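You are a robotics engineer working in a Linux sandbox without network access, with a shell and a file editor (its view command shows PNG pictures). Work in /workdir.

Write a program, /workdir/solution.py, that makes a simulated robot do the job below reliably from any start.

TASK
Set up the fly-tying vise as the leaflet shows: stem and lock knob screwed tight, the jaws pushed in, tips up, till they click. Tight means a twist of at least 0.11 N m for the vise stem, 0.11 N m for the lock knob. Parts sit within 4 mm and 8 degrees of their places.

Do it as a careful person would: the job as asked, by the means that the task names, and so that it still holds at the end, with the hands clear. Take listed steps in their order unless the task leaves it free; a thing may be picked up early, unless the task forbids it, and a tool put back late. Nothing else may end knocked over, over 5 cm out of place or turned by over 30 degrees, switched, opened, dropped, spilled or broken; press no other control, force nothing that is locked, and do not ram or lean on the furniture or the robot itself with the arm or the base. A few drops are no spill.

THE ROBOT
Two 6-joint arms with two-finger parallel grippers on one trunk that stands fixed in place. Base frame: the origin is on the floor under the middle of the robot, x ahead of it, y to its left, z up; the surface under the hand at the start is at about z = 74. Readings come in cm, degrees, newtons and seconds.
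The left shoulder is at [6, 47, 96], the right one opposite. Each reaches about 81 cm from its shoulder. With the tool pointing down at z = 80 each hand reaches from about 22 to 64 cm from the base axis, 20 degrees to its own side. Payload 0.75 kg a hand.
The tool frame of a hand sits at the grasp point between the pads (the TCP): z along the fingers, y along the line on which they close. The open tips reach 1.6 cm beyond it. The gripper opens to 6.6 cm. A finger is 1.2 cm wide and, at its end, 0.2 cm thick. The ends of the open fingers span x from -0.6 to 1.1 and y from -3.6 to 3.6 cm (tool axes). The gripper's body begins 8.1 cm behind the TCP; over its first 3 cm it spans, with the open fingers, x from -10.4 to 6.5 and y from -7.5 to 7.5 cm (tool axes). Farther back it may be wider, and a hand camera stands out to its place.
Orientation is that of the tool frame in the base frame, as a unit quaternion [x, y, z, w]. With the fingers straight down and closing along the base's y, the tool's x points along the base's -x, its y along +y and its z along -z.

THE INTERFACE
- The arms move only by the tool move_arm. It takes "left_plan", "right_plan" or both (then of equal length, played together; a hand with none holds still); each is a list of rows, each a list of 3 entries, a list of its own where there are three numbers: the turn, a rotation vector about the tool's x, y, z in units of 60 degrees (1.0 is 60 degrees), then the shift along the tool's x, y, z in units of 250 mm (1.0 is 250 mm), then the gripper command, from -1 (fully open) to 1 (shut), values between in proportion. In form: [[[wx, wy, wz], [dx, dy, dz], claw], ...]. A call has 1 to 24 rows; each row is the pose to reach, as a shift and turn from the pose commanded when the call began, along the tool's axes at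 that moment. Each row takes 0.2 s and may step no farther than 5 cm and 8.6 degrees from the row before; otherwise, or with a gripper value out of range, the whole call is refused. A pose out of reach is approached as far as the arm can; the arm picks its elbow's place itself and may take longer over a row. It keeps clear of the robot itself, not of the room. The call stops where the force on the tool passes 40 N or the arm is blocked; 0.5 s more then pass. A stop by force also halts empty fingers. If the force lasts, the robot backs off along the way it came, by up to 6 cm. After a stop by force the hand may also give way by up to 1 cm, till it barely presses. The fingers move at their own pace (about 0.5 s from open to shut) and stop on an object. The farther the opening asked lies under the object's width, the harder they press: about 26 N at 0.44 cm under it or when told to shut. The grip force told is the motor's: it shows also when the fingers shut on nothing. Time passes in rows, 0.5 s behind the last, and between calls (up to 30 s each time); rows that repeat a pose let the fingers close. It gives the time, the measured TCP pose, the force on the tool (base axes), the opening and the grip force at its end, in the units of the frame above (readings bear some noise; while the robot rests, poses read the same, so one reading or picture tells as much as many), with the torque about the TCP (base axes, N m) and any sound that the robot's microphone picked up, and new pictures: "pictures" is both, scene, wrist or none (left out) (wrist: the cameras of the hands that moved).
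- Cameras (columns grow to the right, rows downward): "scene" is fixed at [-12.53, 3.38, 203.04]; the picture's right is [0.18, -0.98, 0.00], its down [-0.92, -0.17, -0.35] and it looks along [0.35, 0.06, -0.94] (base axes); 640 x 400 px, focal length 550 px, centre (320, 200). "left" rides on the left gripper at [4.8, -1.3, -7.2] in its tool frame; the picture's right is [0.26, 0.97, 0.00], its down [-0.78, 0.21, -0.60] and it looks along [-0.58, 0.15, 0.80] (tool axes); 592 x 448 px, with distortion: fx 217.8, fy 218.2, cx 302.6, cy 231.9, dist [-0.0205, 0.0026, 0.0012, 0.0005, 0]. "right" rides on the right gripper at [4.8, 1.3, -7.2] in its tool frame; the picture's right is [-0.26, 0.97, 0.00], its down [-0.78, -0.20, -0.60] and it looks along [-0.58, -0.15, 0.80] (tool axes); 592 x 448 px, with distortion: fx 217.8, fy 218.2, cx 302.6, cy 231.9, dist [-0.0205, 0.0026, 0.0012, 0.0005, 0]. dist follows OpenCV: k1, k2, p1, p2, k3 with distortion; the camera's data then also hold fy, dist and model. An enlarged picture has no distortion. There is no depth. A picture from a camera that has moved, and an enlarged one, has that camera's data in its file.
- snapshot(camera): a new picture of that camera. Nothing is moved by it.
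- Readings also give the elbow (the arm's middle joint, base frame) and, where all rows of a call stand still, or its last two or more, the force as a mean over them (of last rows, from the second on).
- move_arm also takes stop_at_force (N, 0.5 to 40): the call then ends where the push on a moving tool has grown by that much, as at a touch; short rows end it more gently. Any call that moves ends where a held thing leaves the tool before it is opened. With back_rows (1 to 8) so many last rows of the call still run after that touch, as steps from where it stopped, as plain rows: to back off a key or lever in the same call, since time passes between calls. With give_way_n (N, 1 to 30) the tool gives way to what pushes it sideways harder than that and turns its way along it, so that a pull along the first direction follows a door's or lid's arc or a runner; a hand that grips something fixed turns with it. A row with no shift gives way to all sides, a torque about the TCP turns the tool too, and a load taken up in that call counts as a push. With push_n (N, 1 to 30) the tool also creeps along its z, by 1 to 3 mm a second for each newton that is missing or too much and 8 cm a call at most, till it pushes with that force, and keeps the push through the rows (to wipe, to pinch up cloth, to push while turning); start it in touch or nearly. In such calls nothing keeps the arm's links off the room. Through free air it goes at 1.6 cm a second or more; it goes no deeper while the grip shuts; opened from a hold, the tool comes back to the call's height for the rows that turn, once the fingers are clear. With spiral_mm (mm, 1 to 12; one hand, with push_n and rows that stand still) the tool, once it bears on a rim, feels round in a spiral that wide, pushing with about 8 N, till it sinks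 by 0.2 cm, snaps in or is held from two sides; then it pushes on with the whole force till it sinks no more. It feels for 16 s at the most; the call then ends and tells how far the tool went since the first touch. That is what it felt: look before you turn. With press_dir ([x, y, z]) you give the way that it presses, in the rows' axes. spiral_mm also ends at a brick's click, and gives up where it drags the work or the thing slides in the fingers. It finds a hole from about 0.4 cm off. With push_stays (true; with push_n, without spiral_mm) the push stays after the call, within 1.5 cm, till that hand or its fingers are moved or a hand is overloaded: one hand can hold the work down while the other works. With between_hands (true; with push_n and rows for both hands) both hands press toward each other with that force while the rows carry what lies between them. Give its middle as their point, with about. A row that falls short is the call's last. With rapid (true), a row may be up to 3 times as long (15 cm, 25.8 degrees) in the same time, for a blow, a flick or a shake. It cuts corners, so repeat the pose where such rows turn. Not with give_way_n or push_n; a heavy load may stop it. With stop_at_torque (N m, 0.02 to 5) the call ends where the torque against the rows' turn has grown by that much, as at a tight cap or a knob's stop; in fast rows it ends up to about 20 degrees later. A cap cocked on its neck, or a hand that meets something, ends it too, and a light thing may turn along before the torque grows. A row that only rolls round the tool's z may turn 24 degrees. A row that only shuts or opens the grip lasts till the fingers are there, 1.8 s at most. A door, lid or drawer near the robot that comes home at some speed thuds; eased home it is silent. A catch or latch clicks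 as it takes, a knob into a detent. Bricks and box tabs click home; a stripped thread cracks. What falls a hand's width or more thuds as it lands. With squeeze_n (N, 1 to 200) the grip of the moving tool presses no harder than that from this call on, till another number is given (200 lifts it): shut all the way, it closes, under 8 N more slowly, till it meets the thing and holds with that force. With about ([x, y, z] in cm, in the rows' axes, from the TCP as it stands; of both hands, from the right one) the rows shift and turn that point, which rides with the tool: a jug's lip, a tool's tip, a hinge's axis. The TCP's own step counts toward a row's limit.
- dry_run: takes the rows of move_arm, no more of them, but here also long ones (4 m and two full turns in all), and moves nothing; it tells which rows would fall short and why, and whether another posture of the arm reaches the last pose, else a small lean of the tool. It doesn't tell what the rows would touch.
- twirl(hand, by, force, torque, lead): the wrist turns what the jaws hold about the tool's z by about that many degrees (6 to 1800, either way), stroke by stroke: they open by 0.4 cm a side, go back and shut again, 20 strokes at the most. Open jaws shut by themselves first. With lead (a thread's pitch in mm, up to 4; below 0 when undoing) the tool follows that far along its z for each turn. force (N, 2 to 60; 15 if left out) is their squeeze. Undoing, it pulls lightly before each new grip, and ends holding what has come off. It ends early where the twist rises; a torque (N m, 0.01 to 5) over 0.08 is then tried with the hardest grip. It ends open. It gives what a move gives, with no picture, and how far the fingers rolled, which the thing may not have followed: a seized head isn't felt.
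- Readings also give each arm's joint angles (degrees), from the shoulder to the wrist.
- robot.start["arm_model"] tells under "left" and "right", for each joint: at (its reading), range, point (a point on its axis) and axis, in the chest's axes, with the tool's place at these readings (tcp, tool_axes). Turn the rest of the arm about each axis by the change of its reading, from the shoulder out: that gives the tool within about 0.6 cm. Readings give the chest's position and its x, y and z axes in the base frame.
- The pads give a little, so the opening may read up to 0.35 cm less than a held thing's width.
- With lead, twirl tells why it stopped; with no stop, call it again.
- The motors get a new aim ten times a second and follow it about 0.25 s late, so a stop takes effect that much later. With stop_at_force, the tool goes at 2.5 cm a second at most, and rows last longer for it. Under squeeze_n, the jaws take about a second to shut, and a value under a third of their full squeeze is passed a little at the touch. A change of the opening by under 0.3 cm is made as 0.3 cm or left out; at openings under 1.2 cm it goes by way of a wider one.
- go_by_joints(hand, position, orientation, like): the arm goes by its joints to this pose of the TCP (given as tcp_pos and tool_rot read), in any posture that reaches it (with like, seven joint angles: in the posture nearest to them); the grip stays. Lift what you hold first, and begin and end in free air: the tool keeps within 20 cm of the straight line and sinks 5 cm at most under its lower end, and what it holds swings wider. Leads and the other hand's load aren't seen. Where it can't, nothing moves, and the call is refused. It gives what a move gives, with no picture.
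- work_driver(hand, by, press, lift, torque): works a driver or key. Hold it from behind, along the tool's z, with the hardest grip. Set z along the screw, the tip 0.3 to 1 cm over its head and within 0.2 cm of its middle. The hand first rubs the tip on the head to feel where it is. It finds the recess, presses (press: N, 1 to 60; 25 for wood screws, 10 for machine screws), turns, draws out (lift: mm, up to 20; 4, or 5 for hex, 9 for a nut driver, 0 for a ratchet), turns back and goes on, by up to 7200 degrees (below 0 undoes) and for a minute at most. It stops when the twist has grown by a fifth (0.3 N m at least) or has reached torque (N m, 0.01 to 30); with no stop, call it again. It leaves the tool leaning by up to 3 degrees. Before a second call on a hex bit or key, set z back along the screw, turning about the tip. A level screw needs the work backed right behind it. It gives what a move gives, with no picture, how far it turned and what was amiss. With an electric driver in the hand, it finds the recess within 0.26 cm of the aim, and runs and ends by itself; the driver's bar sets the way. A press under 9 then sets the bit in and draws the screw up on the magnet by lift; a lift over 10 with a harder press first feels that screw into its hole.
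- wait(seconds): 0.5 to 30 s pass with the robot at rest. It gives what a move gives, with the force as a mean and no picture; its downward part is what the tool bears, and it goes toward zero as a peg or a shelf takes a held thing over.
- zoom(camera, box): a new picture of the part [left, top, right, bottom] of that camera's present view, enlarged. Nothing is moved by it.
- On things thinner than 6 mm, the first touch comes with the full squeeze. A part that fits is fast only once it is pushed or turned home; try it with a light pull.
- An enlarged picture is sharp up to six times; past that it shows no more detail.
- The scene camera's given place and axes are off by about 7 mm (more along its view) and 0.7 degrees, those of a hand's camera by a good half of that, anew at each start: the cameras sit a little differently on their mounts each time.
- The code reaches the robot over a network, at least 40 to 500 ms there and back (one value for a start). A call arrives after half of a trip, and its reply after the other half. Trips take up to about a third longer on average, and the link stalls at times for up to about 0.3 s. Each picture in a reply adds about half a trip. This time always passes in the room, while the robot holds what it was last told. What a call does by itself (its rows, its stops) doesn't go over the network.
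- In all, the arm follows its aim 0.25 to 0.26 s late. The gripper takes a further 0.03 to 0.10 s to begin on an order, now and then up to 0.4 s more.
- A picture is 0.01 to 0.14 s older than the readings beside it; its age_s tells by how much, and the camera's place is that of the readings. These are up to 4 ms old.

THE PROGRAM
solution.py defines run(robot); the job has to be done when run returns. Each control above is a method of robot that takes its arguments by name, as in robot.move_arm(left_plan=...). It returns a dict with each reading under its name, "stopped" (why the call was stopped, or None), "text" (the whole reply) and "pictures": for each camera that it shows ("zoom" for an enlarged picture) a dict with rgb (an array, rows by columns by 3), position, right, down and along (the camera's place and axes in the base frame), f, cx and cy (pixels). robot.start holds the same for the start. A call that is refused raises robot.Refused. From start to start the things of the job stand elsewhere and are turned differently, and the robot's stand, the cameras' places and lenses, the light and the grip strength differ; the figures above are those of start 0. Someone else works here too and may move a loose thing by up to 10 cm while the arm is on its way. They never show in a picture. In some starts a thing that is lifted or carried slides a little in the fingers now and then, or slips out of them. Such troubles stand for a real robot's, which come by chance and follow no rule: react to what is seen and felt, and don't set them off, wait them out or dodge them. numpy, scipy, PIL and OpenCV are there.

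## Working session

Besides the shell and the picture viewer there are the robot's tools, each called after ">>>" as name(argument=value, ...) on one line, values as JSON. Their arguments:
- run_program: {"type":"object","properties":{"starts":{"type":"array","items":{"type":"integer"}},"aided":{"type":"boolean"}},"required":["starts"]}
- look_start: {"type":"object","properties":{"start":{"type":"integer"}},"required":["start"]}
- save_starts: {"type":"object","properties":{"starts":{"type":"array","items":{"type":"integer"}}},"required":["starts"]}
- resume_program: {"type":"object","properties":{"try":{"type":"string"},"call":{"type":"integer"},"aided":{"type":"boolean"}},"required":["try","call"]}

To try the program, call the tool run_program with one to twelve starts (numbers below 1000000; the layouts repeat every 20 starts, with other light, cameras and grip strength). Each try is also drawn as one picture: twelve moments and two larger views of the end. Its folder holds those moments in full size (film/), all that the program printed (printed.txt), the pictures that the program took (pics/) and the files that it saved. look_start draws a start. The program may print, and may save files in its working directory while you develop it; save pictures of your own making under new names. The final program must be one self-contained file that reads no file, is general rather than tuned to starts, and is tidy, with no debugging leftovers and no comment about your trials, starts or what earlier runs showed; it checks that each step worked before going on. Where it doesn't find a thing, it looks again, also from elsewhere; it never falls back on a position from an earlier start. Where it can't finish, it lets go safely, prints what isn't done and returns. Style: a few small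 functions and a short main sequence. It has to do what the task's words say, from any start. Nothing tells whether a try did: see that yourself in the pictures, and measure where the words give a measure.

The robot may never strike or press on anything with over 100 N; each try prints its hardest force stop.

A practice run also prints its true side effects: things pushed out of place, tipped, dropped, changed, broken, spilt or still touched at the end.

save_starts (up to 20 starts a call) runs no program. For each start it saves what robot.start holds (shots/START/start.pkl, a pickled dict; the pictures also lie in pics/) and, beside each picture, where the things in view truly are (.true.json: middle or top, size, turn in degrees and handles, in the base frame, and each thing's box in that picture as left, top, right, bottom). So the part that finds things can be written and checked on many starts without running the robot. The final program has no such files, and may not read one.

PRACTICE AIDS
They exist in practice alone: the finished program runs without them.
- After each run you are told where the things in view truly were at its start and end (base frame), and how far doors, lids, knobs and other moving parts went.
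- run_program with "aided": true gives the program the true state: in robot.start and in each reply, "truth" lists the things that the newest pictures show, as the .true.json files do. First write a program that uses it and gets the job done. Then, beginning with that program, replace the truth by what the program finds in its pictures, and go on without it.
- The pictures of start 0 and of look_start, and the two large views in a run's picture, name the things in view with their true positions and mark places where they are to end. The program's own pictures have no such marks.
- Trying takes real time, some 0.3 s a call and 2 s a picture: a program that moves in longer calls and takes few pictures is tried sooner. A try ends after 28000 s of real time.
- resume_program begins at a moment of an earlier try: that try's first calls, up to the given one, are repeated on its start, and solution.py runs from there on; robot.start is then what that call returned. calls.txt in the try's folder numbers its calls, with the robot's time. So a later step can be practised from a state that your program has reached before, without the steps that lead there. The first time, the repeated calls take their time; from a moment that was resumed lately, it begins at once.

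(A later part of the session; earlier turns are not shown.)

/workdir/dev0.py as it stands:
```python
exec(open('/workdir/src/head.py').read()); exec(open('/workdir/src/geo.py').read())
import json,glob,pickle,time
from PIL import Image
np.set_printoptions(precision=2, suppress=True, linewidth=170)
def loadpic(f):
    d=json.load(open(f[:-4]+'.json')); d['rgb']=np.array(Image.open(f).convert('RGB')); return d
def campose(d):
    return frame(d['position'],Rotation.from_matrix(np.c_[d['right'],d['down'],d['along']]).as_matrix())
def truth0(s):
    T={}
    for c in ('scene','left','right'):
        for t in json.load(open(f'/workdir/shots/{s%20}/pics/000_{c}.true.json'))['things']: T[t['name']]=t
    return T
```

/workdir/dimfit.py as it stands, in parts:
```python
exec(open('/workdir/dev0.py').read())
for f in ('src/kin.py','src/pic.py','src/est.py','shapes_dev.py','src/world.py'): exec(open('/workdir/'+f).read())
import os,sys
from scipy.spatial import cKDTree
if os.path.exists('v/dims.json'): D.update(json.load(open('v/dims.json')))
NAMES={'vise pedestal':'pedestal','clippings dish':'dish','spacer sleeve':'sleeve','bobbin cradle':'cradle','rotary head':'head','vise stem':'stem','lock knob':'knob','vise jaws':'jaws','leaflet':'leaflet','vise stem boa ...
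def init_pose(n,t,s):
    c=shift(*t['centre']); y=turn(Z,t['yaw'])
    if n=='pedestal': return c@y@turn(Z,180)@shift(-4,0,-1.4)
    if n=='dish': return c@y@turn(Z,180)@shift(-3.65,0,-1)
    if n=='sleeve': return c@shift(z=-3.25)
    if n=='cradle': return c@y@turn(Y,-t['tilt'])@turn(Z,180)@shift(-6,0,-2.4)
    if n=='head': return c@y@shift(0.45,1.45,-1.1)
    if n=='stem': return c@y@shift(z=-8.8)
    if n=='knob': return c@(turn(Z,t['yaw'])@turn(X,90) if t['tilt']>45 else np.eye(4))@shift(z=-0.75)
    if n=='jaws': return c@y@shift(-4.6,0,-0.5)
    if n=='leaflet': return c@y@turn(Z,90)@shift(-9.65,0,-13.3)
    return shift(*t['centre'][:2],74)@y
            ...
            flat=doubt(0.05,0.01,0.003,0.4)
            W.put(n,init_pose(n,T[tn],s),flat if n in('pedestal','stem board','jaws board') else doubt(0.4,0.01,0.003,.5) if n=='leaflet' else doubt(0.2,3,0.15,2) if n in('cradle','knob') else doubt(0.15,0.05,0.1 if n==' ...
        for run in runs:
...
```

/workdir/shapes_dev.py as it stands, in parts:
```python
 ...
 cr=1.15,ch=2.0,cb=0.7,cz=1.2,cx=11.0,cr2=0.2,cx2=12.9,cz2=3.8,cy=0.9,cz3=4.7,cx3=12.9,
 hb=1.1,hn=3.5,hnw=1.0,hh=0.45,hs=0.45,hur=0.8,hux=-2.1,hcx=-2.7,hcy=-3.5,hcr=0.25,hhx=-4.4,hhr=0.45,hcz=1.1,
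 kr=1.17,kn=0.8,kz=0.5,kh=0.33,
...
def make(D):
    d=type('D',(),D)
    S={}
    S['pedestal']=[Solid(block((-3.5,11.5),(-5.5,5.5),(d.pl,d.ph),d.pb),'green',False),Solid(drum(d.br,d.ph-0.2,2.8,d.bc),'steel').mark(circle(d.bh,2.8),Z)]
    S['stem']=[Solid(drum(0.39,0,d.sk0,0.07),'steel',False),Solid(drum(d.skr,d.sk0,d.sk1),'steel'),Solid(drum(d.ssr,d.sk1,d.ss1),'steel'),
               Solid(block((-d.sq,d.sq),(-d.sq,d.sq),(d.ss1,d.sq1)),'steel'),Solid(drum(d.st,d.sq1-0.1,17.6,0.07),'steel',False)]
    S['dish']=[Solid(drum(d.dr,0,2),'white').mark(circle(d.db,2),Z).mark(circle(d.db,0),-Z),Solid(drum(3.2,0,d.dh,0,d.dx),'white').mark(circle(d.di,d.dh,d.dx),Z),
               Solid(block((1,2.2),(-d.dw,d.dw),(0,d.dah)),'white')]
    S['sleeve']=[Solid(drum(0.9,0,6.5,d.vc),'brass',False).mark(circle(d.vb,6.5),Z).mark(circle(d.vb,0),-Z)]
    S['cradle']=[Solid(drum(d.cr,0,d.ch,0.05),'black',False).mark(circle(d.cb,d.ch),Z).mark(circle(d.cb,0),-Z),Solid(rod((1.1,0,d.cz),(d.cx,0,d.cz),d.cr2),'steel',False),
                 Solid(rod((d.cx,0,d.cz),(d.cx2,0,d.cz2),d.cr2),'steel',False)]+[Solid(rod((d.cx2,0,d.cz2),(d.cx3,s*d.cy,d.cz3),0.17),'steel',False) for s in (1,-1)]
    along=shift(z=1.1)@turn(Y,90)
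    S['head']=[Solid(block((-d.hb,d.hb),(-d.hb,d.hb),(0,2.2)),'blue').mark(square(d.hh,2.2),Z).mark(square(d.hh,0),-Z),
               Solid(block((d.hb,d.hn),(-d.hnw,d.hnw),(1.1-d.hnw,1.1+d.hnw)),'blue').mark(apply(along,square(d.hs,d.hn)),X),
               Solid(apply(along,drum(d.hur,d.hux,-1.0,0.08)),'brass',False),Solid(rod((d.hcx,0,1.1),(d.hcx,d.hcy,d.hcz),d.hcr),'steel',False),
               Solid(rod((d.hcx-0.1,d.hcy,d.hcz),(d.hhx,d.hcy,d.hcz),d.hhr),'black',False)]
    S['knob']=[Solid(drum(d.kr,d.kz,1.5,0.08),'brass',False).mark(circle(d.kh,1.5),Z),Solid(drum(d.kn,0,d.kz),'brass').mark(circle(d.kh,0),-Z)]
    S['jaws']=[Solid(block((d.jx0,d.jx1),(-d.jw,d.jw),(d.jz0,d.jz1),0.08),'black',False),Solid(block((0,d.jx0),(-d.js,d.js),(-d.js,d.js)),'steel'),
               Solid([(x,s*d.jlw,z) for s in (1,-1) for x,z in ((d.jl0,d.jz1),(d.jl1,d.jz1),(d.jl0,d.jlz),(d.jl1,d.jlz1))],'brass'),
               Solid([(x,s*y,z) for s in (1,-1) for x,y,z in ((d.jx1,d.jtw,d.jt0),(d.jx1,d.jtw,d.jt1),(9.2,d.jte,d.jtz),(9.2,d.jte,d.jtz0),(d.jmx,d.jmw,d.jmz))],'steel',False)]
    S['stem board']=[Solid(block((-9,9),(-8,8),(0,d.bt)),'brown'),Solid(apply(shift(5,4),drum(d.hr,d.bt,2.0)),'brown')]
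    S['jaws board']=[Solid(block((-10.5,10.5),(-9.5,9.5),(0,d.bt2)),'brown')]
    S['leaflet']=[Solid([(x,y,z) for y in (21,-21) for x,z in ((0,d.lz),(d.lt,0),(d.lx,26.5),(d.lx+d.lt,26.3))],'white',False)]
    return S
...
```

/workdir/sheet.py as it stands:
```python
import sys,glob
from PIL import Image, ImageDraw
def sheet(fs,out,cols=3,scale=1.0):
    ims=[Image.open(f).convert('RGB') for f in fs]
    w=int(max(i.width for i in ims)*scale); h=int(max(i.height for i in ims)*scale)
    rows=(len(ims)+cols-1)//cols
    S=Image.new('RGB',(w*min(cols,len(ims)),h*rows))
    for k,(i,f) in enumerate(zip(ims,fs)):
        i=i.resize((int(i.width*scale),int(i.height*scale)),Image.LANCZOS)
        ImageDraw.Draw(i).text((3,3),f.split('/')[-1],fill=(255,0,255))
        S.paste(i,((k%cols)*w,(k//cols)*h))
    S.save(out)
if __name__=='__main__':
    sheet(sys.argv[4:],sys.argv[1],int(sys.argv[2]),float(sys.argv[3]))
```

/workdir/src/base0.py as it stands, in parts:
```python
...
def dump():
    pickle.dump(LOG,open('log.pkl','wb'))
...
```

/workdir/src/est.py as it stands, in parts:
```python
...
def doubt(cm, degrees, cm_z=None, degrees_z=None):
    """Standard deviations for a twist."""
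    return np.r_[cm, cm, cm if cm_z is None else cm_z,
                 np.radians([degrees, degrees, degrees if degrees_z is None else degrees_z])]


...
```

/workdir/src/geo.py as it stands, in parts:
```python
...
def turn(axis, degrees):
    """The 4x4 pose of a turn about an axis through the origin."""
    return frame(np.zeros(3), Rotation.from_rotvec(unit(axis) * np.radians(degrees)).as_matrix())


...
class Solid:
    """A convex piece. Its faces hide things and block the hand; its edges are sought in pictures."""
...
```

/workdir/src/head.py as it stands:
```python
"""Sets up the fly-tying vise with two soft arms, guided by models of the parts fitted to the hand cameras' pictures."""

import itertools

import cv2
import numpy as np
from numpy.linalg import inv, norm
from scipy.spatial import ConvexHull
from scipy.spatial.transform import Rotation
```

View /workdir/v/a.png

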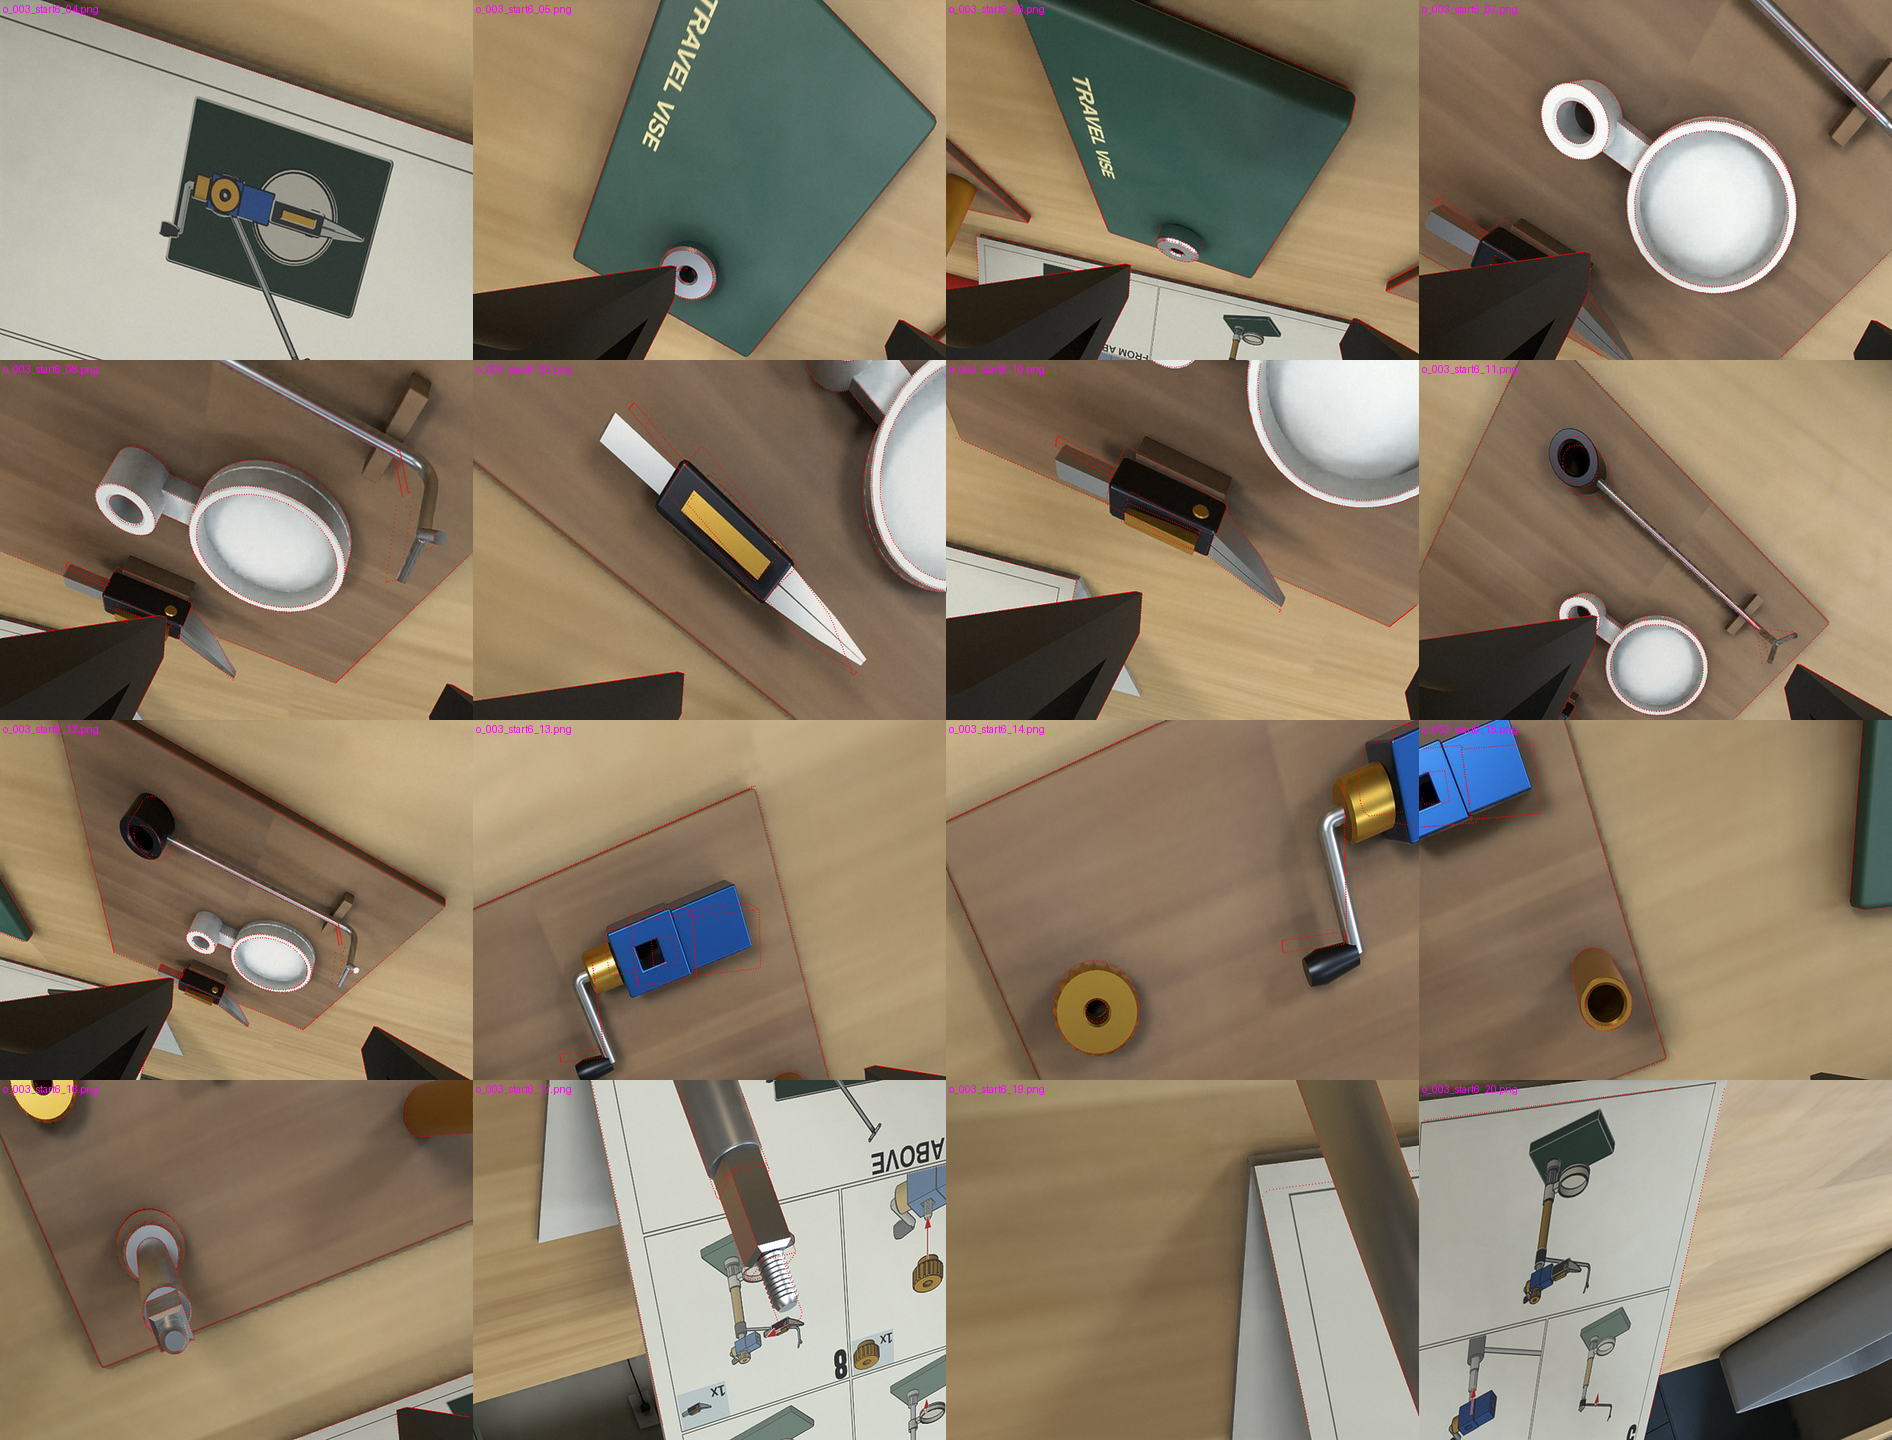

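```bash
cd /workdir; python3 sheet.py v/a.png 4 0.4 v/o_005_start11_{06,08,10,12,14,16,18,20,22,24,26,28,30,32,34}.png;  python3 sheet.py v/b.png 4 0.4 v/o_005_start12_*.png; python3 - <<'E'
exec(open('/workdir/dev0.py').read())
for s in (6,11,12,0,1,2,3):
    T=truth0(s)
    for n in ('rotary head','vise stem board','vise jaws','vise jaws board','bobbin cradle'): 
        if n in T: print(s,n,T[n]['centre'],T[n]['size'],T[n]['yaw'],T[n]['tilt'])
E
```

```text
6 rotary head [35.9, -11.3, 75.9] [2.2, 5.1, 7.9] 75.0 90
6 vise stem board [39.0, -14.5, 75.0] [18.0, 16.0, 2.0] -90.0 0
6 vise jaws [44.0, 34.0, 77.2] [2.8, 1.6, 9.2] 67.0 90
6 vise jaws board [38.3, 36.0, 74.9] [21.0, 19.0, 1.8] -104.0 0
6 bobbin cradle [32.3, 37.6, 77.2] [14.3, 2.3, 4.8] -104.0 0
11 rotary head [40.9, -11.3, 75.9] [2.2, 5.1, 7.9] 71.0 90
11 vise stem board [44.0, -14.5, 75.0] [18.0, 16.0, 2.0] -90.0 0
11 vise jaws [51.2, 31.7, 77.2] [2.8, 1.6, 9.2] 64.0 90
11 vise jaws board [45.6, 34.0, 74.9] [21.0, 19.0, 1.8] -107.0 0
11 bobbin cradle [39.7, 35.9, 77.2] [14.3, 2.3, 4.8] -107.0 0
12 rotary head [36.5, -2.5, 75.9] [2.2, 5.1, 7.9] 77.0 90
12 vise stem board [39.9, -5.3, 75.0] [18.0, 16.0, 2.0] -85.0 0
12 vise jaws [42.9, 42.8, 77.2] [2.8, 1.6, 9.2] 76.0 90
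12 vise jaws board [36.9, 42.2, 74.9] [21.0, 19.0, 1.8] -79.0 0
12 bobbin cradle [39.6, 28.6, 76.5] [14.3, 2.3, 4.8] 82.0 8
0 rotary head [30.9, -1.3, 75.9] [2.2, 5.1, 7.9] 76.0 90
0 vise stem board [34.0, -4.5, 75.0] [18.0, 16.0, 2.0] -90.0 0
0 vise jaws [38.3, 42.2, 77.2] [2.8, 1.6, 9.2] 98.0 90
0 vise jaws board [32.8, 39.6, 74.9] [21.0, 19.0, 1.8] -59.0 0
0 bobbin cradle [43.2, 32.5, 76.5] [14.3, 2.3, 4.8] -161.0 8
1 rotary head [37.0, -6.9, 75.9] [2.2, 5.1, 7.9] 77.0 90
1 vise stem board [40.3, -9.9, 75.0] [18.0, 16.0, 2.0] -88.0 0
1 vise jaws [44.2, 41.6, 77.2] [2.8, 1.6, 9.2] 77.0 90
1 vise jaws board [38.1, 41.6, 74.9] [21.0, 19.0, 1.8] -84.0 0
1 bobbin cradle [52.6, 26.3, 76.1] [14.3, 2.3, 4.8] 100.0 4
2 rotary head [36.4, -12.3, 75.9] [2.2, 5.1, 7.9] 82.0 90
2 vise stem board [40.1, -14.9, 75.0] [18.0, 16.0, 2.0] -81.0 0
2 vise jaws [42.7, 31.6, 77.2] [2.8, 1.6, 9.2] 103.0 90
2 vise jaws board [36.9, 29.9, 74.9] [21.0, 19.0, 1.8] -68.0 0
2 bobbin cradle [31.1, 27.6, 77.2] [14.3, 2.3, 4.8] -68.0 0
3 rotary head [35.2, -7.8, 75.9] [2.2, 5.1, 7.9] 79.0 90
3 vise stem board [38.4, -10.9, 75.0] [18.0, 16.0, 2.0] -89.0 0
3 vise jaws [45.2, 36.9, 77.2] [2.8, 1.6, 9.2] 74.0 90
3 vise jaws board [39.2, 36.7, 74.9] [21.0, 19.0, 1.8] -82.0 0
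3 bobbin cradle [46.1, 26.3, 76.5] [14.3, 2.3, 4.8] 179.0 8
```

View /workdir/v/a.png

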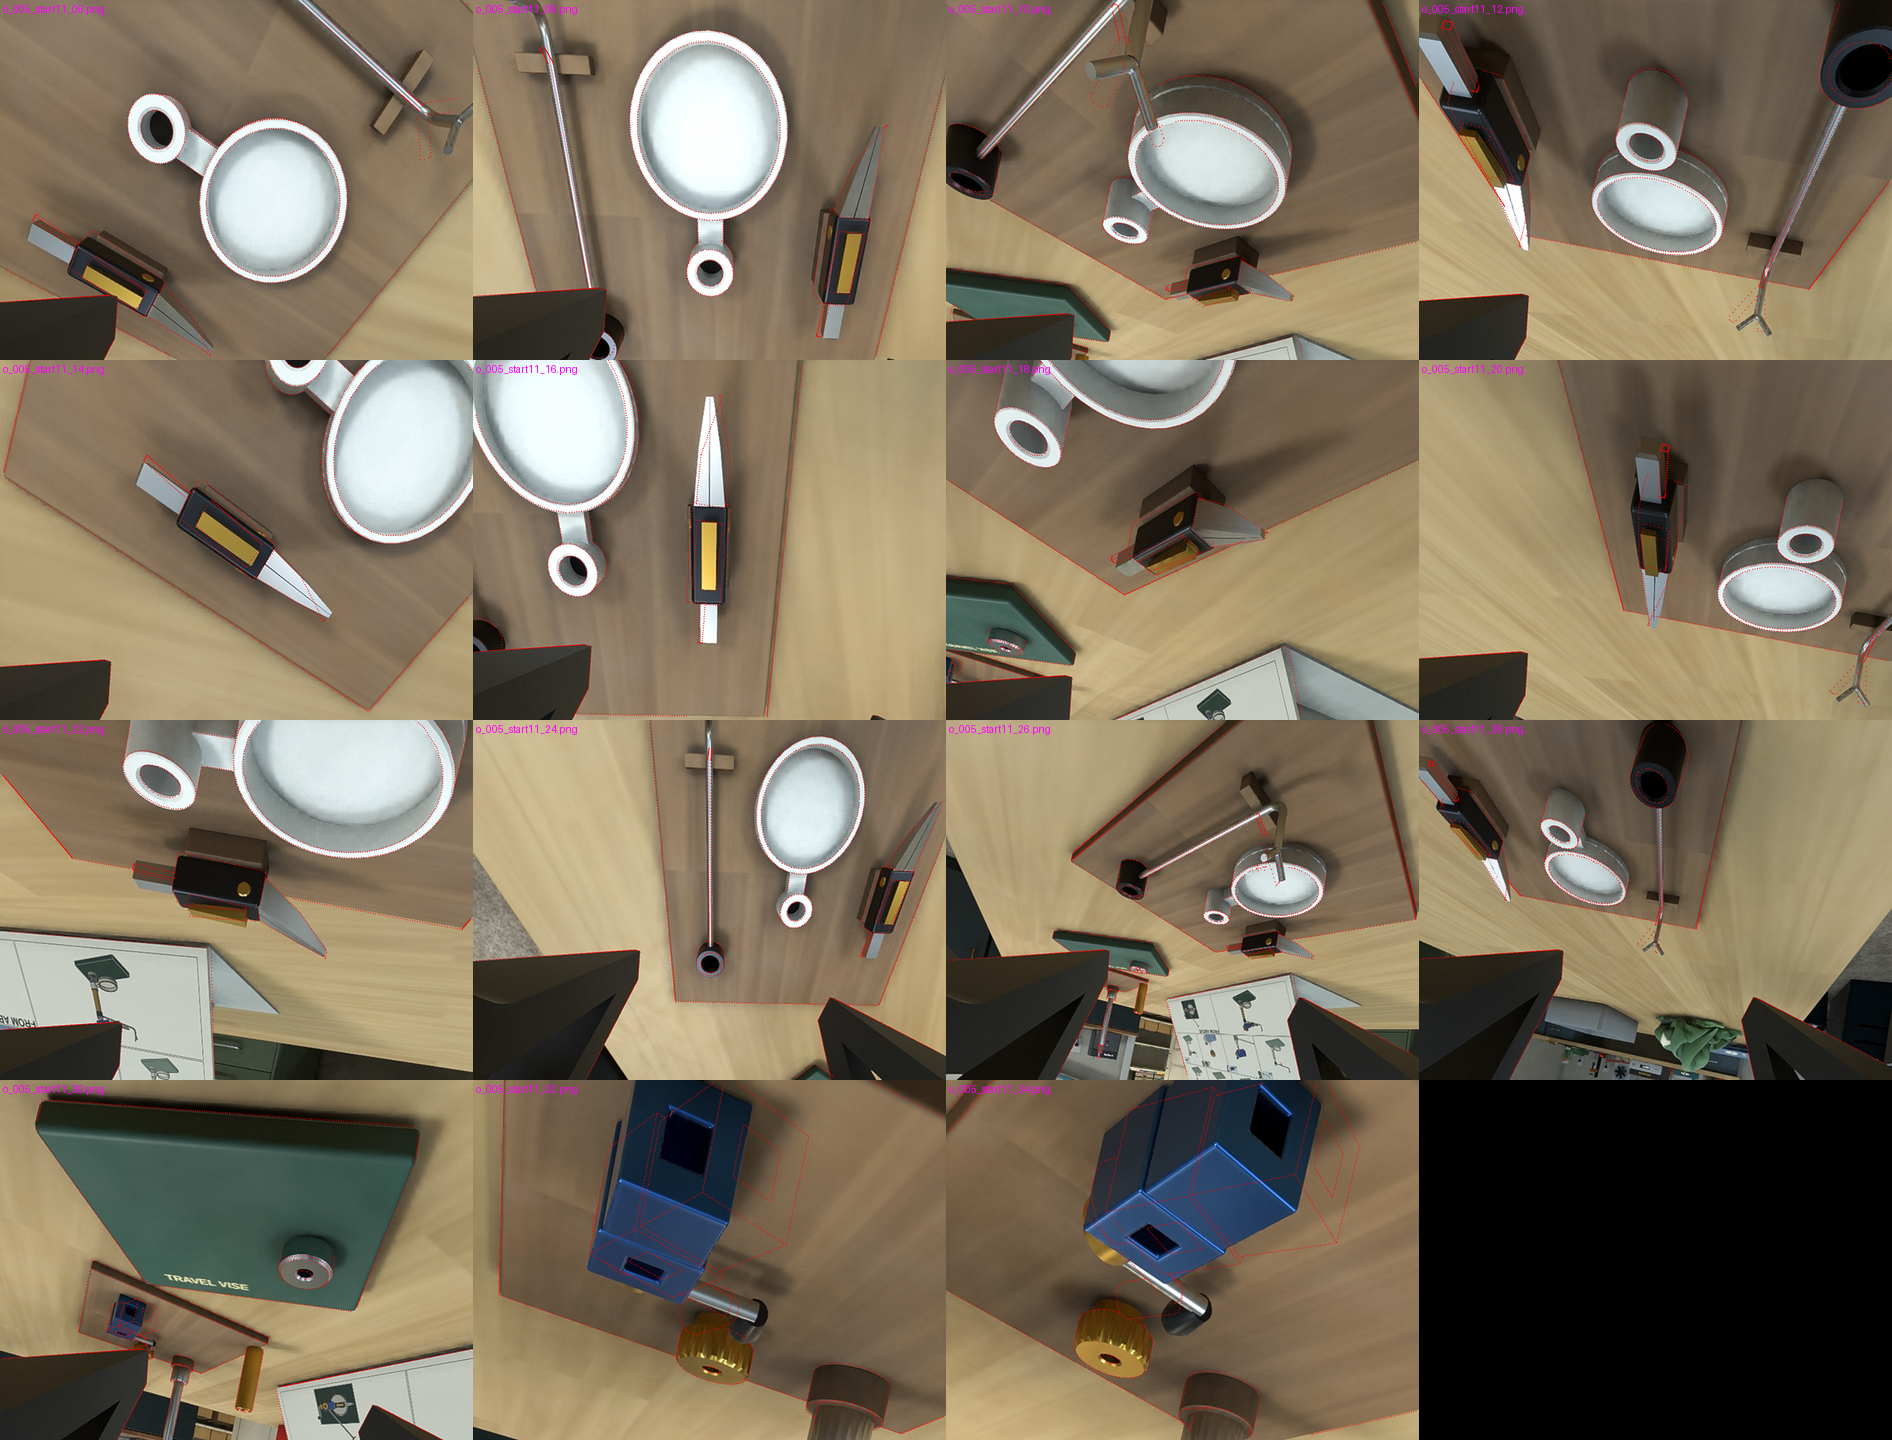

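View /workdir/v/b.png

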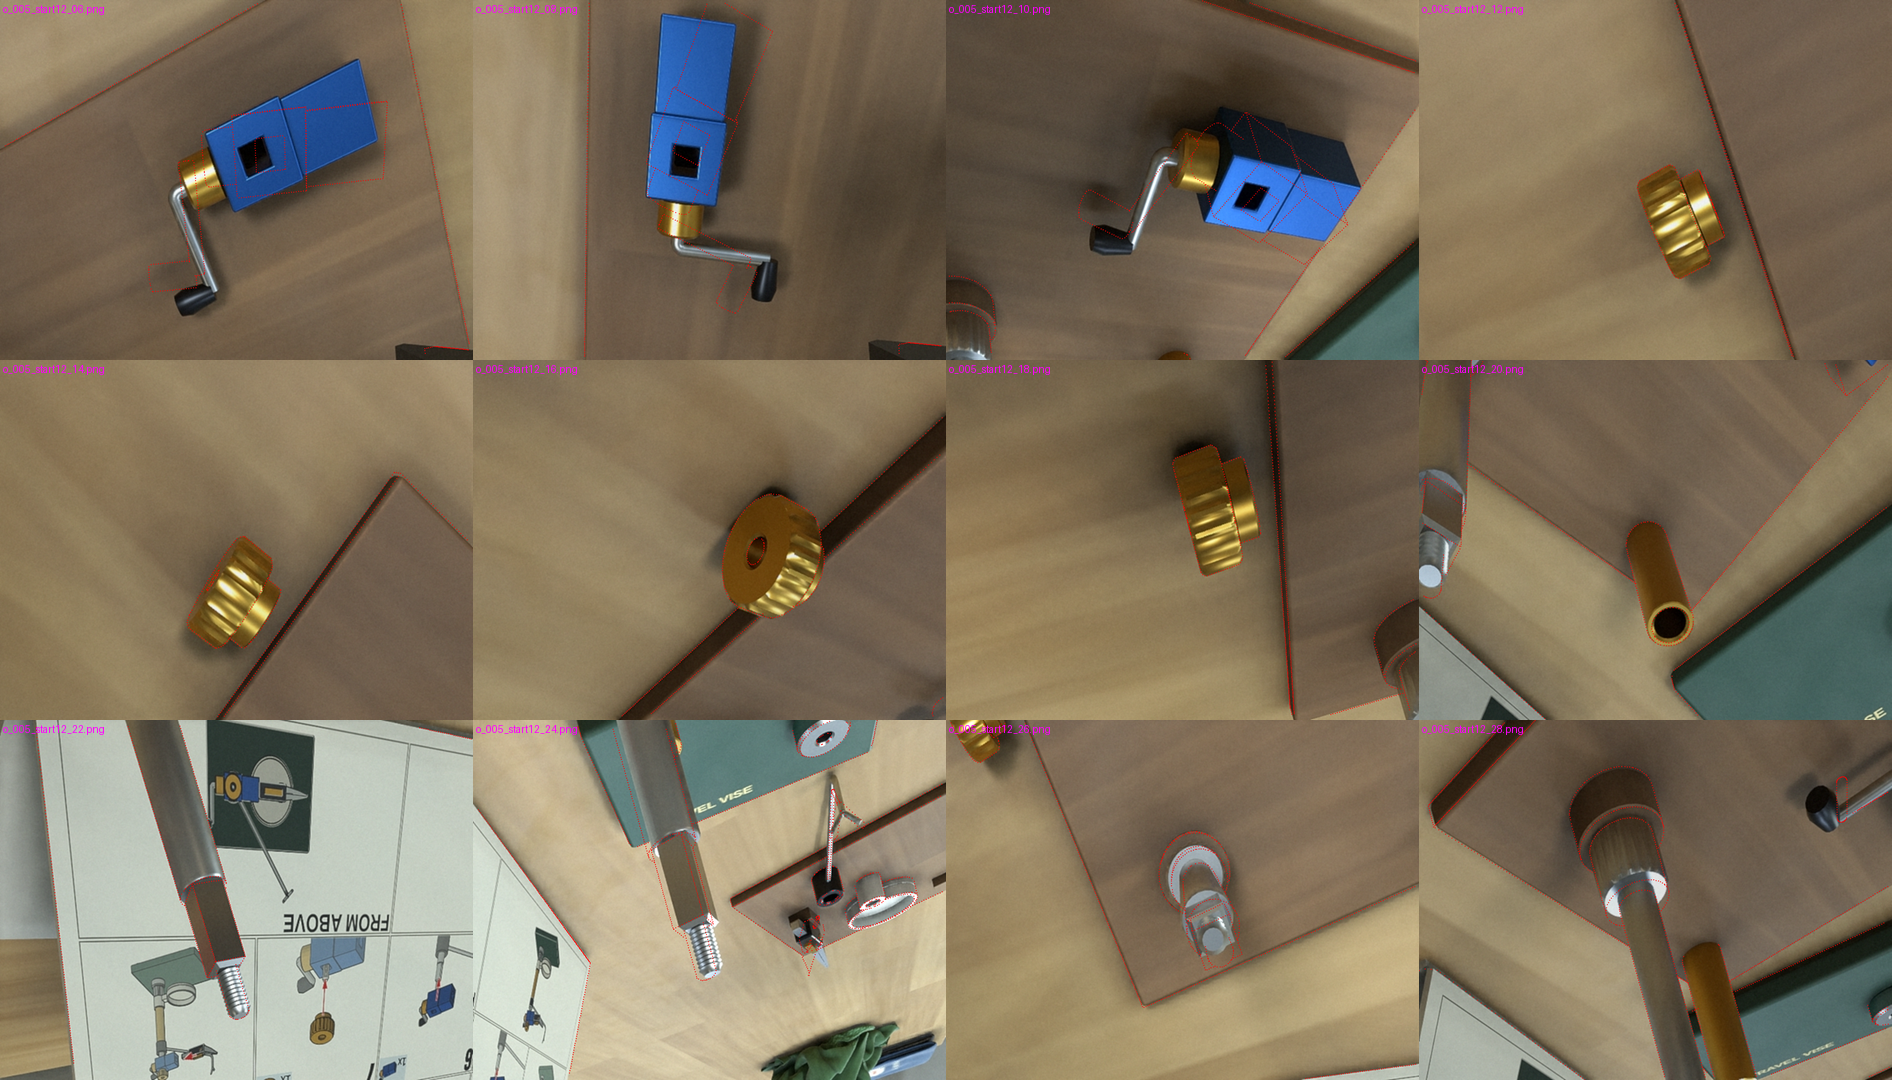

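```bash
cd /workdir; python3 - <<'E'
import json,re
d=json.load(open('v/dims.json'))
for k in list(d):
    if k[0]=='j' or (k[0]=='h' and k!='hr') or k in('cx','cr2','cx2','cz2','cy','cz3','cx3','ss1','sq','sq1','st'): del d[k]
d.update(cx=12.6,cx2=13.0,cz2=3.7,cy=0.95,cz3=4.7,cx3=13.0,cr2=0.2,ss1=14.3)
json.dump(d,open('v/dims.json','w'))
s=open('shapes_dev.py').read()
s=s.replace("Solid(rod((d.cx,0,d.cz),(d.cx2,0,d.cz2),d.cr2),'steel',False)]","Solid(rod((d.cx2,0,d.cz+0.4),(d.cx2,0,d.cz2),d.cr2),'steel',False)]")
s=s.replace("Solid(rod((d.hcx-0.1,d.hcy,d.hcz),(d.hhx,d.hcy,d.hcz),d.hhr),'black',False)]","Solid(np.vstack([rod((d.hhx0,d.hcy,d.hcz),(d.hhx1,d.hcy,d.hcz),d.hhr0,d.hhr),rod((d.hhx1,d.hcy,d.hcz),(d.hhx,d.hcy,d.hcz),d.hhr,d.hhr2)]),'black',False)]")
s=s.replace("hhr=0.45,","hhr=0.5,hhx0=-2.8,hhx1=-3.3,hhr0=0.35,hhr2=0.35,")
s=s.replace("Solid(rod((d.hcx,0,1.1),(d.hcx,d.hcy,d.hcz),d.hcr)","Solid(rod((d.hcx,-0.2,1.1),(d.hcx,d.hcy,d.hcz),d.hcr)")
open('shapes_dev.py','w').write(s)
s=open('dimfit.py').read()
s=s.replace("if n=='head': return c@y@","if n=='head': return c@y@turn(Z,17)@").replace("if n=='jaws': return c@y@","if n=='jaws': return c@y@turn(Z,9 if s!=12 else 15)@")
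s=s.replace("else doubt(0.15,0.05,0.1 if n=='jaws' else 0.01,1))","else doubt(0.15,0.7,0.02,15) if n=='stem' else doubt(0.3,0.05,0.1 if n=='jaws' else 0.01,4))")
open('dimfit.py','w').write(s)
E
time timeout 500 python3 dimfit.py 0.1
```

```text
11 left [ 0.01  0.26 -0.44  0.24  0.13  0.44  0.   -0.11  0.14  3.01  0.96 -0.  ] [-0.17 -0.08 -0.16 -0.22  0.26  0.15]
11 right [ 0.66  0.66 -0.54 -2.22  0.39  0.73  0.   -0.22 -0.    0.21  0.3   0.  ] [-0.2  -0.25  0.18 -0.07  0.   -0.11]
12 right [-0.4  -0.44  0.46  0.67  1.82  4.09  0.   -0.3  -0.45  0.86  2.94 -0.  ] [ 0.34 -0.39 -0.58 -0.28  0.26 -1.11]
6 left [-0.45 -0.46  0.22  1.97 -0.84  4.78 -0.    0.15  0.19  1.45 -0.35 -0.  ] [ 0.25 -0.12  0.    0.41  0.01  0.49]
6 right [-1.9  -2.31  1.05  6.78 -1.73  2.14  0.    0.82  1.04  0.92 -4.34 -0.  ] [ 0.41  0.41 -0.42 -0.19  0.02  0.14]
ph=1.64(+0.01,1) pl=0.04(+0.00,1) pb=0.32(-0.00,1) br=1.37(-0.01,0) bc=0.11(-0.01,0) bh=0.38(-0.01,1) sk0=0.93(-0.00,10) sk1=2.77(-0.17,2) skr=1.02(-0.01,0) ssr=0.60(-0.01,0) ss1=14.61(+0.31,1) sq=0.40(-0.00,0) sq1=16.48(+0.08,1) st=0.24(-0.05,0) hr=1.37(-0.00,0) dr=1.10(-0.00,0) db=0.61(-0.00,0) dx=5.40(-0.00,0) dh=1.35(-0.01,0) di=2.90(+0.00,0) dw=0.59(+0.00,0) dah=0.89(-0.01,1) df=0.30(+0.00,10) vb=0.72(+0.00,0) vc=0.09(+0.01,1) cr=1.08(-0.03,0) ch=2.03(+0.19,1) cb=0.71(-0.07,0) cz=1.11(+0.00,2) cx=12.61(+0.01,2) cr2=0.09(-0.11,0) cx2=12.68(-0.32,1) cz2=4.63(+0.93,3) cy=0.94(-0.01,1) cz3=4.49(-0.21,3) cx3=13.00(+0.00,2) hb=1.15(+0.05,0) hn=3.56(+0.06,1) hnw=1.08(+0.08,0) hh=0.45(-0.00,0) hs=0.42(-0.03,1) hur=0.55(-0.25,1) hux=-2.12(-0.02,1) hcx=-2.90(-0.20,1) hcy=-3.35(+0.15,1) hcr=0.23(-0.03,0) hhx=-4.30(+0.10,1) hhr=0.43(-0.07,1) hhx0=-2.89(-0.09,2) hhx1=-3.46(-0.16,4) hhr0=0.33(-0.03,1) hhr2=0.41(+0.06,1) hcz=1.11(+0.02,1) kr=1.18(-0.00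,0) kn=0.79(+0.00,0) kz=0.52(+0.00,0) kh=0.26(-0.05,1) js=0.40(+0.00,0) jx0=1.94(-0.26,1) jx1=5.85(+0.05,1) jw=0.74(-0.06,0) jz0=-0.77(+0.13,1) jz1=0.64(-0.26,1) jl0=2.71(-0.09,1) jl1=5.32(-0.08,1) jlw=0.31(+0.01,0) jlz=1.21(+0.01,1) jlz1=1.31(+0.11,1) jtw=0.16(-0.39,1) jt0=-0.65(-0.05,2) jt1=0.64(+0.03,2) jtz=1.93(+0.03,2) jte=0.03(-0.09,1) jtz0=1.71(+0.11,2) jmx=7.43(-0.07,5) jmz=0.40(+0.20,3) jmw=0.46(+0.06,1) fx0=-0.20(+0.00,2) fx1=0.80(+0.00,2) fy=0.03(+0.00,0) ft=0.16(+0.01,1) fbx0=-2.31(+0.01,2) fbx1=1.74(+0.02,19) fby=0.60(-0.00,1) fbt=2.68(+0.01,3) fbxo=2.09(-0.01,2) lx=14.95(+0.33,2) lt=0.35(-0.38,1) lz=0.63(+0.15,1) bt=0.72(+0.01,0) bt2=0.72(+0.01,0)
real	1m23.380s
user	2m20.383s
sys	0m0.314s
```

```bash
cd /workdir; cat > crop.py <<'E'
import sys
from PIL import Image
# crop.py OUT cols size file:x:y:half ...  (x,y,half in the 0.4-scale sheet cell units /0.4)
out,cols,size=sys.argv[1],int(sys.argv[2]),int(sys.argv[3]); ims=[]
for a in sys.argv[4:]:
    f,x,y,h=a.split(':'); x,y,h=[float(v)/0.4 for v in (x,y,h)]
    ims.append(Image.open(f).convert('RGB').crop((int(x-h),int(y-h),int(x+h),int(y+h))).resize((size,size),Image.LANCZOS))
S=Image.new('RGB',(size*cols,size*((len(ims)+cols-1)//cols)))
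for k,i in enumerate(ims): S.paste(i,((k%cols)*size,(k//cols)*size))
S.save(out)
E
python3 crop.py v/a.png 3 600 v/o_005_start12_06.png:275:190:135 v/o_005_start12_08.png:230:160:150 v/o_005_start12_10.png:280:180:145 v/o_005_start11_32.png:210:130:140 v/o_005_start11_34.png:250:130:140 v/o_005_start12_22.png:200:200:110 v/o_005_start11_14.png:235:175:110 v/o_005_start11_22.png:230:170:110 v/o_005_start11_18.png:245:165:90
```

```text
(no output)
```

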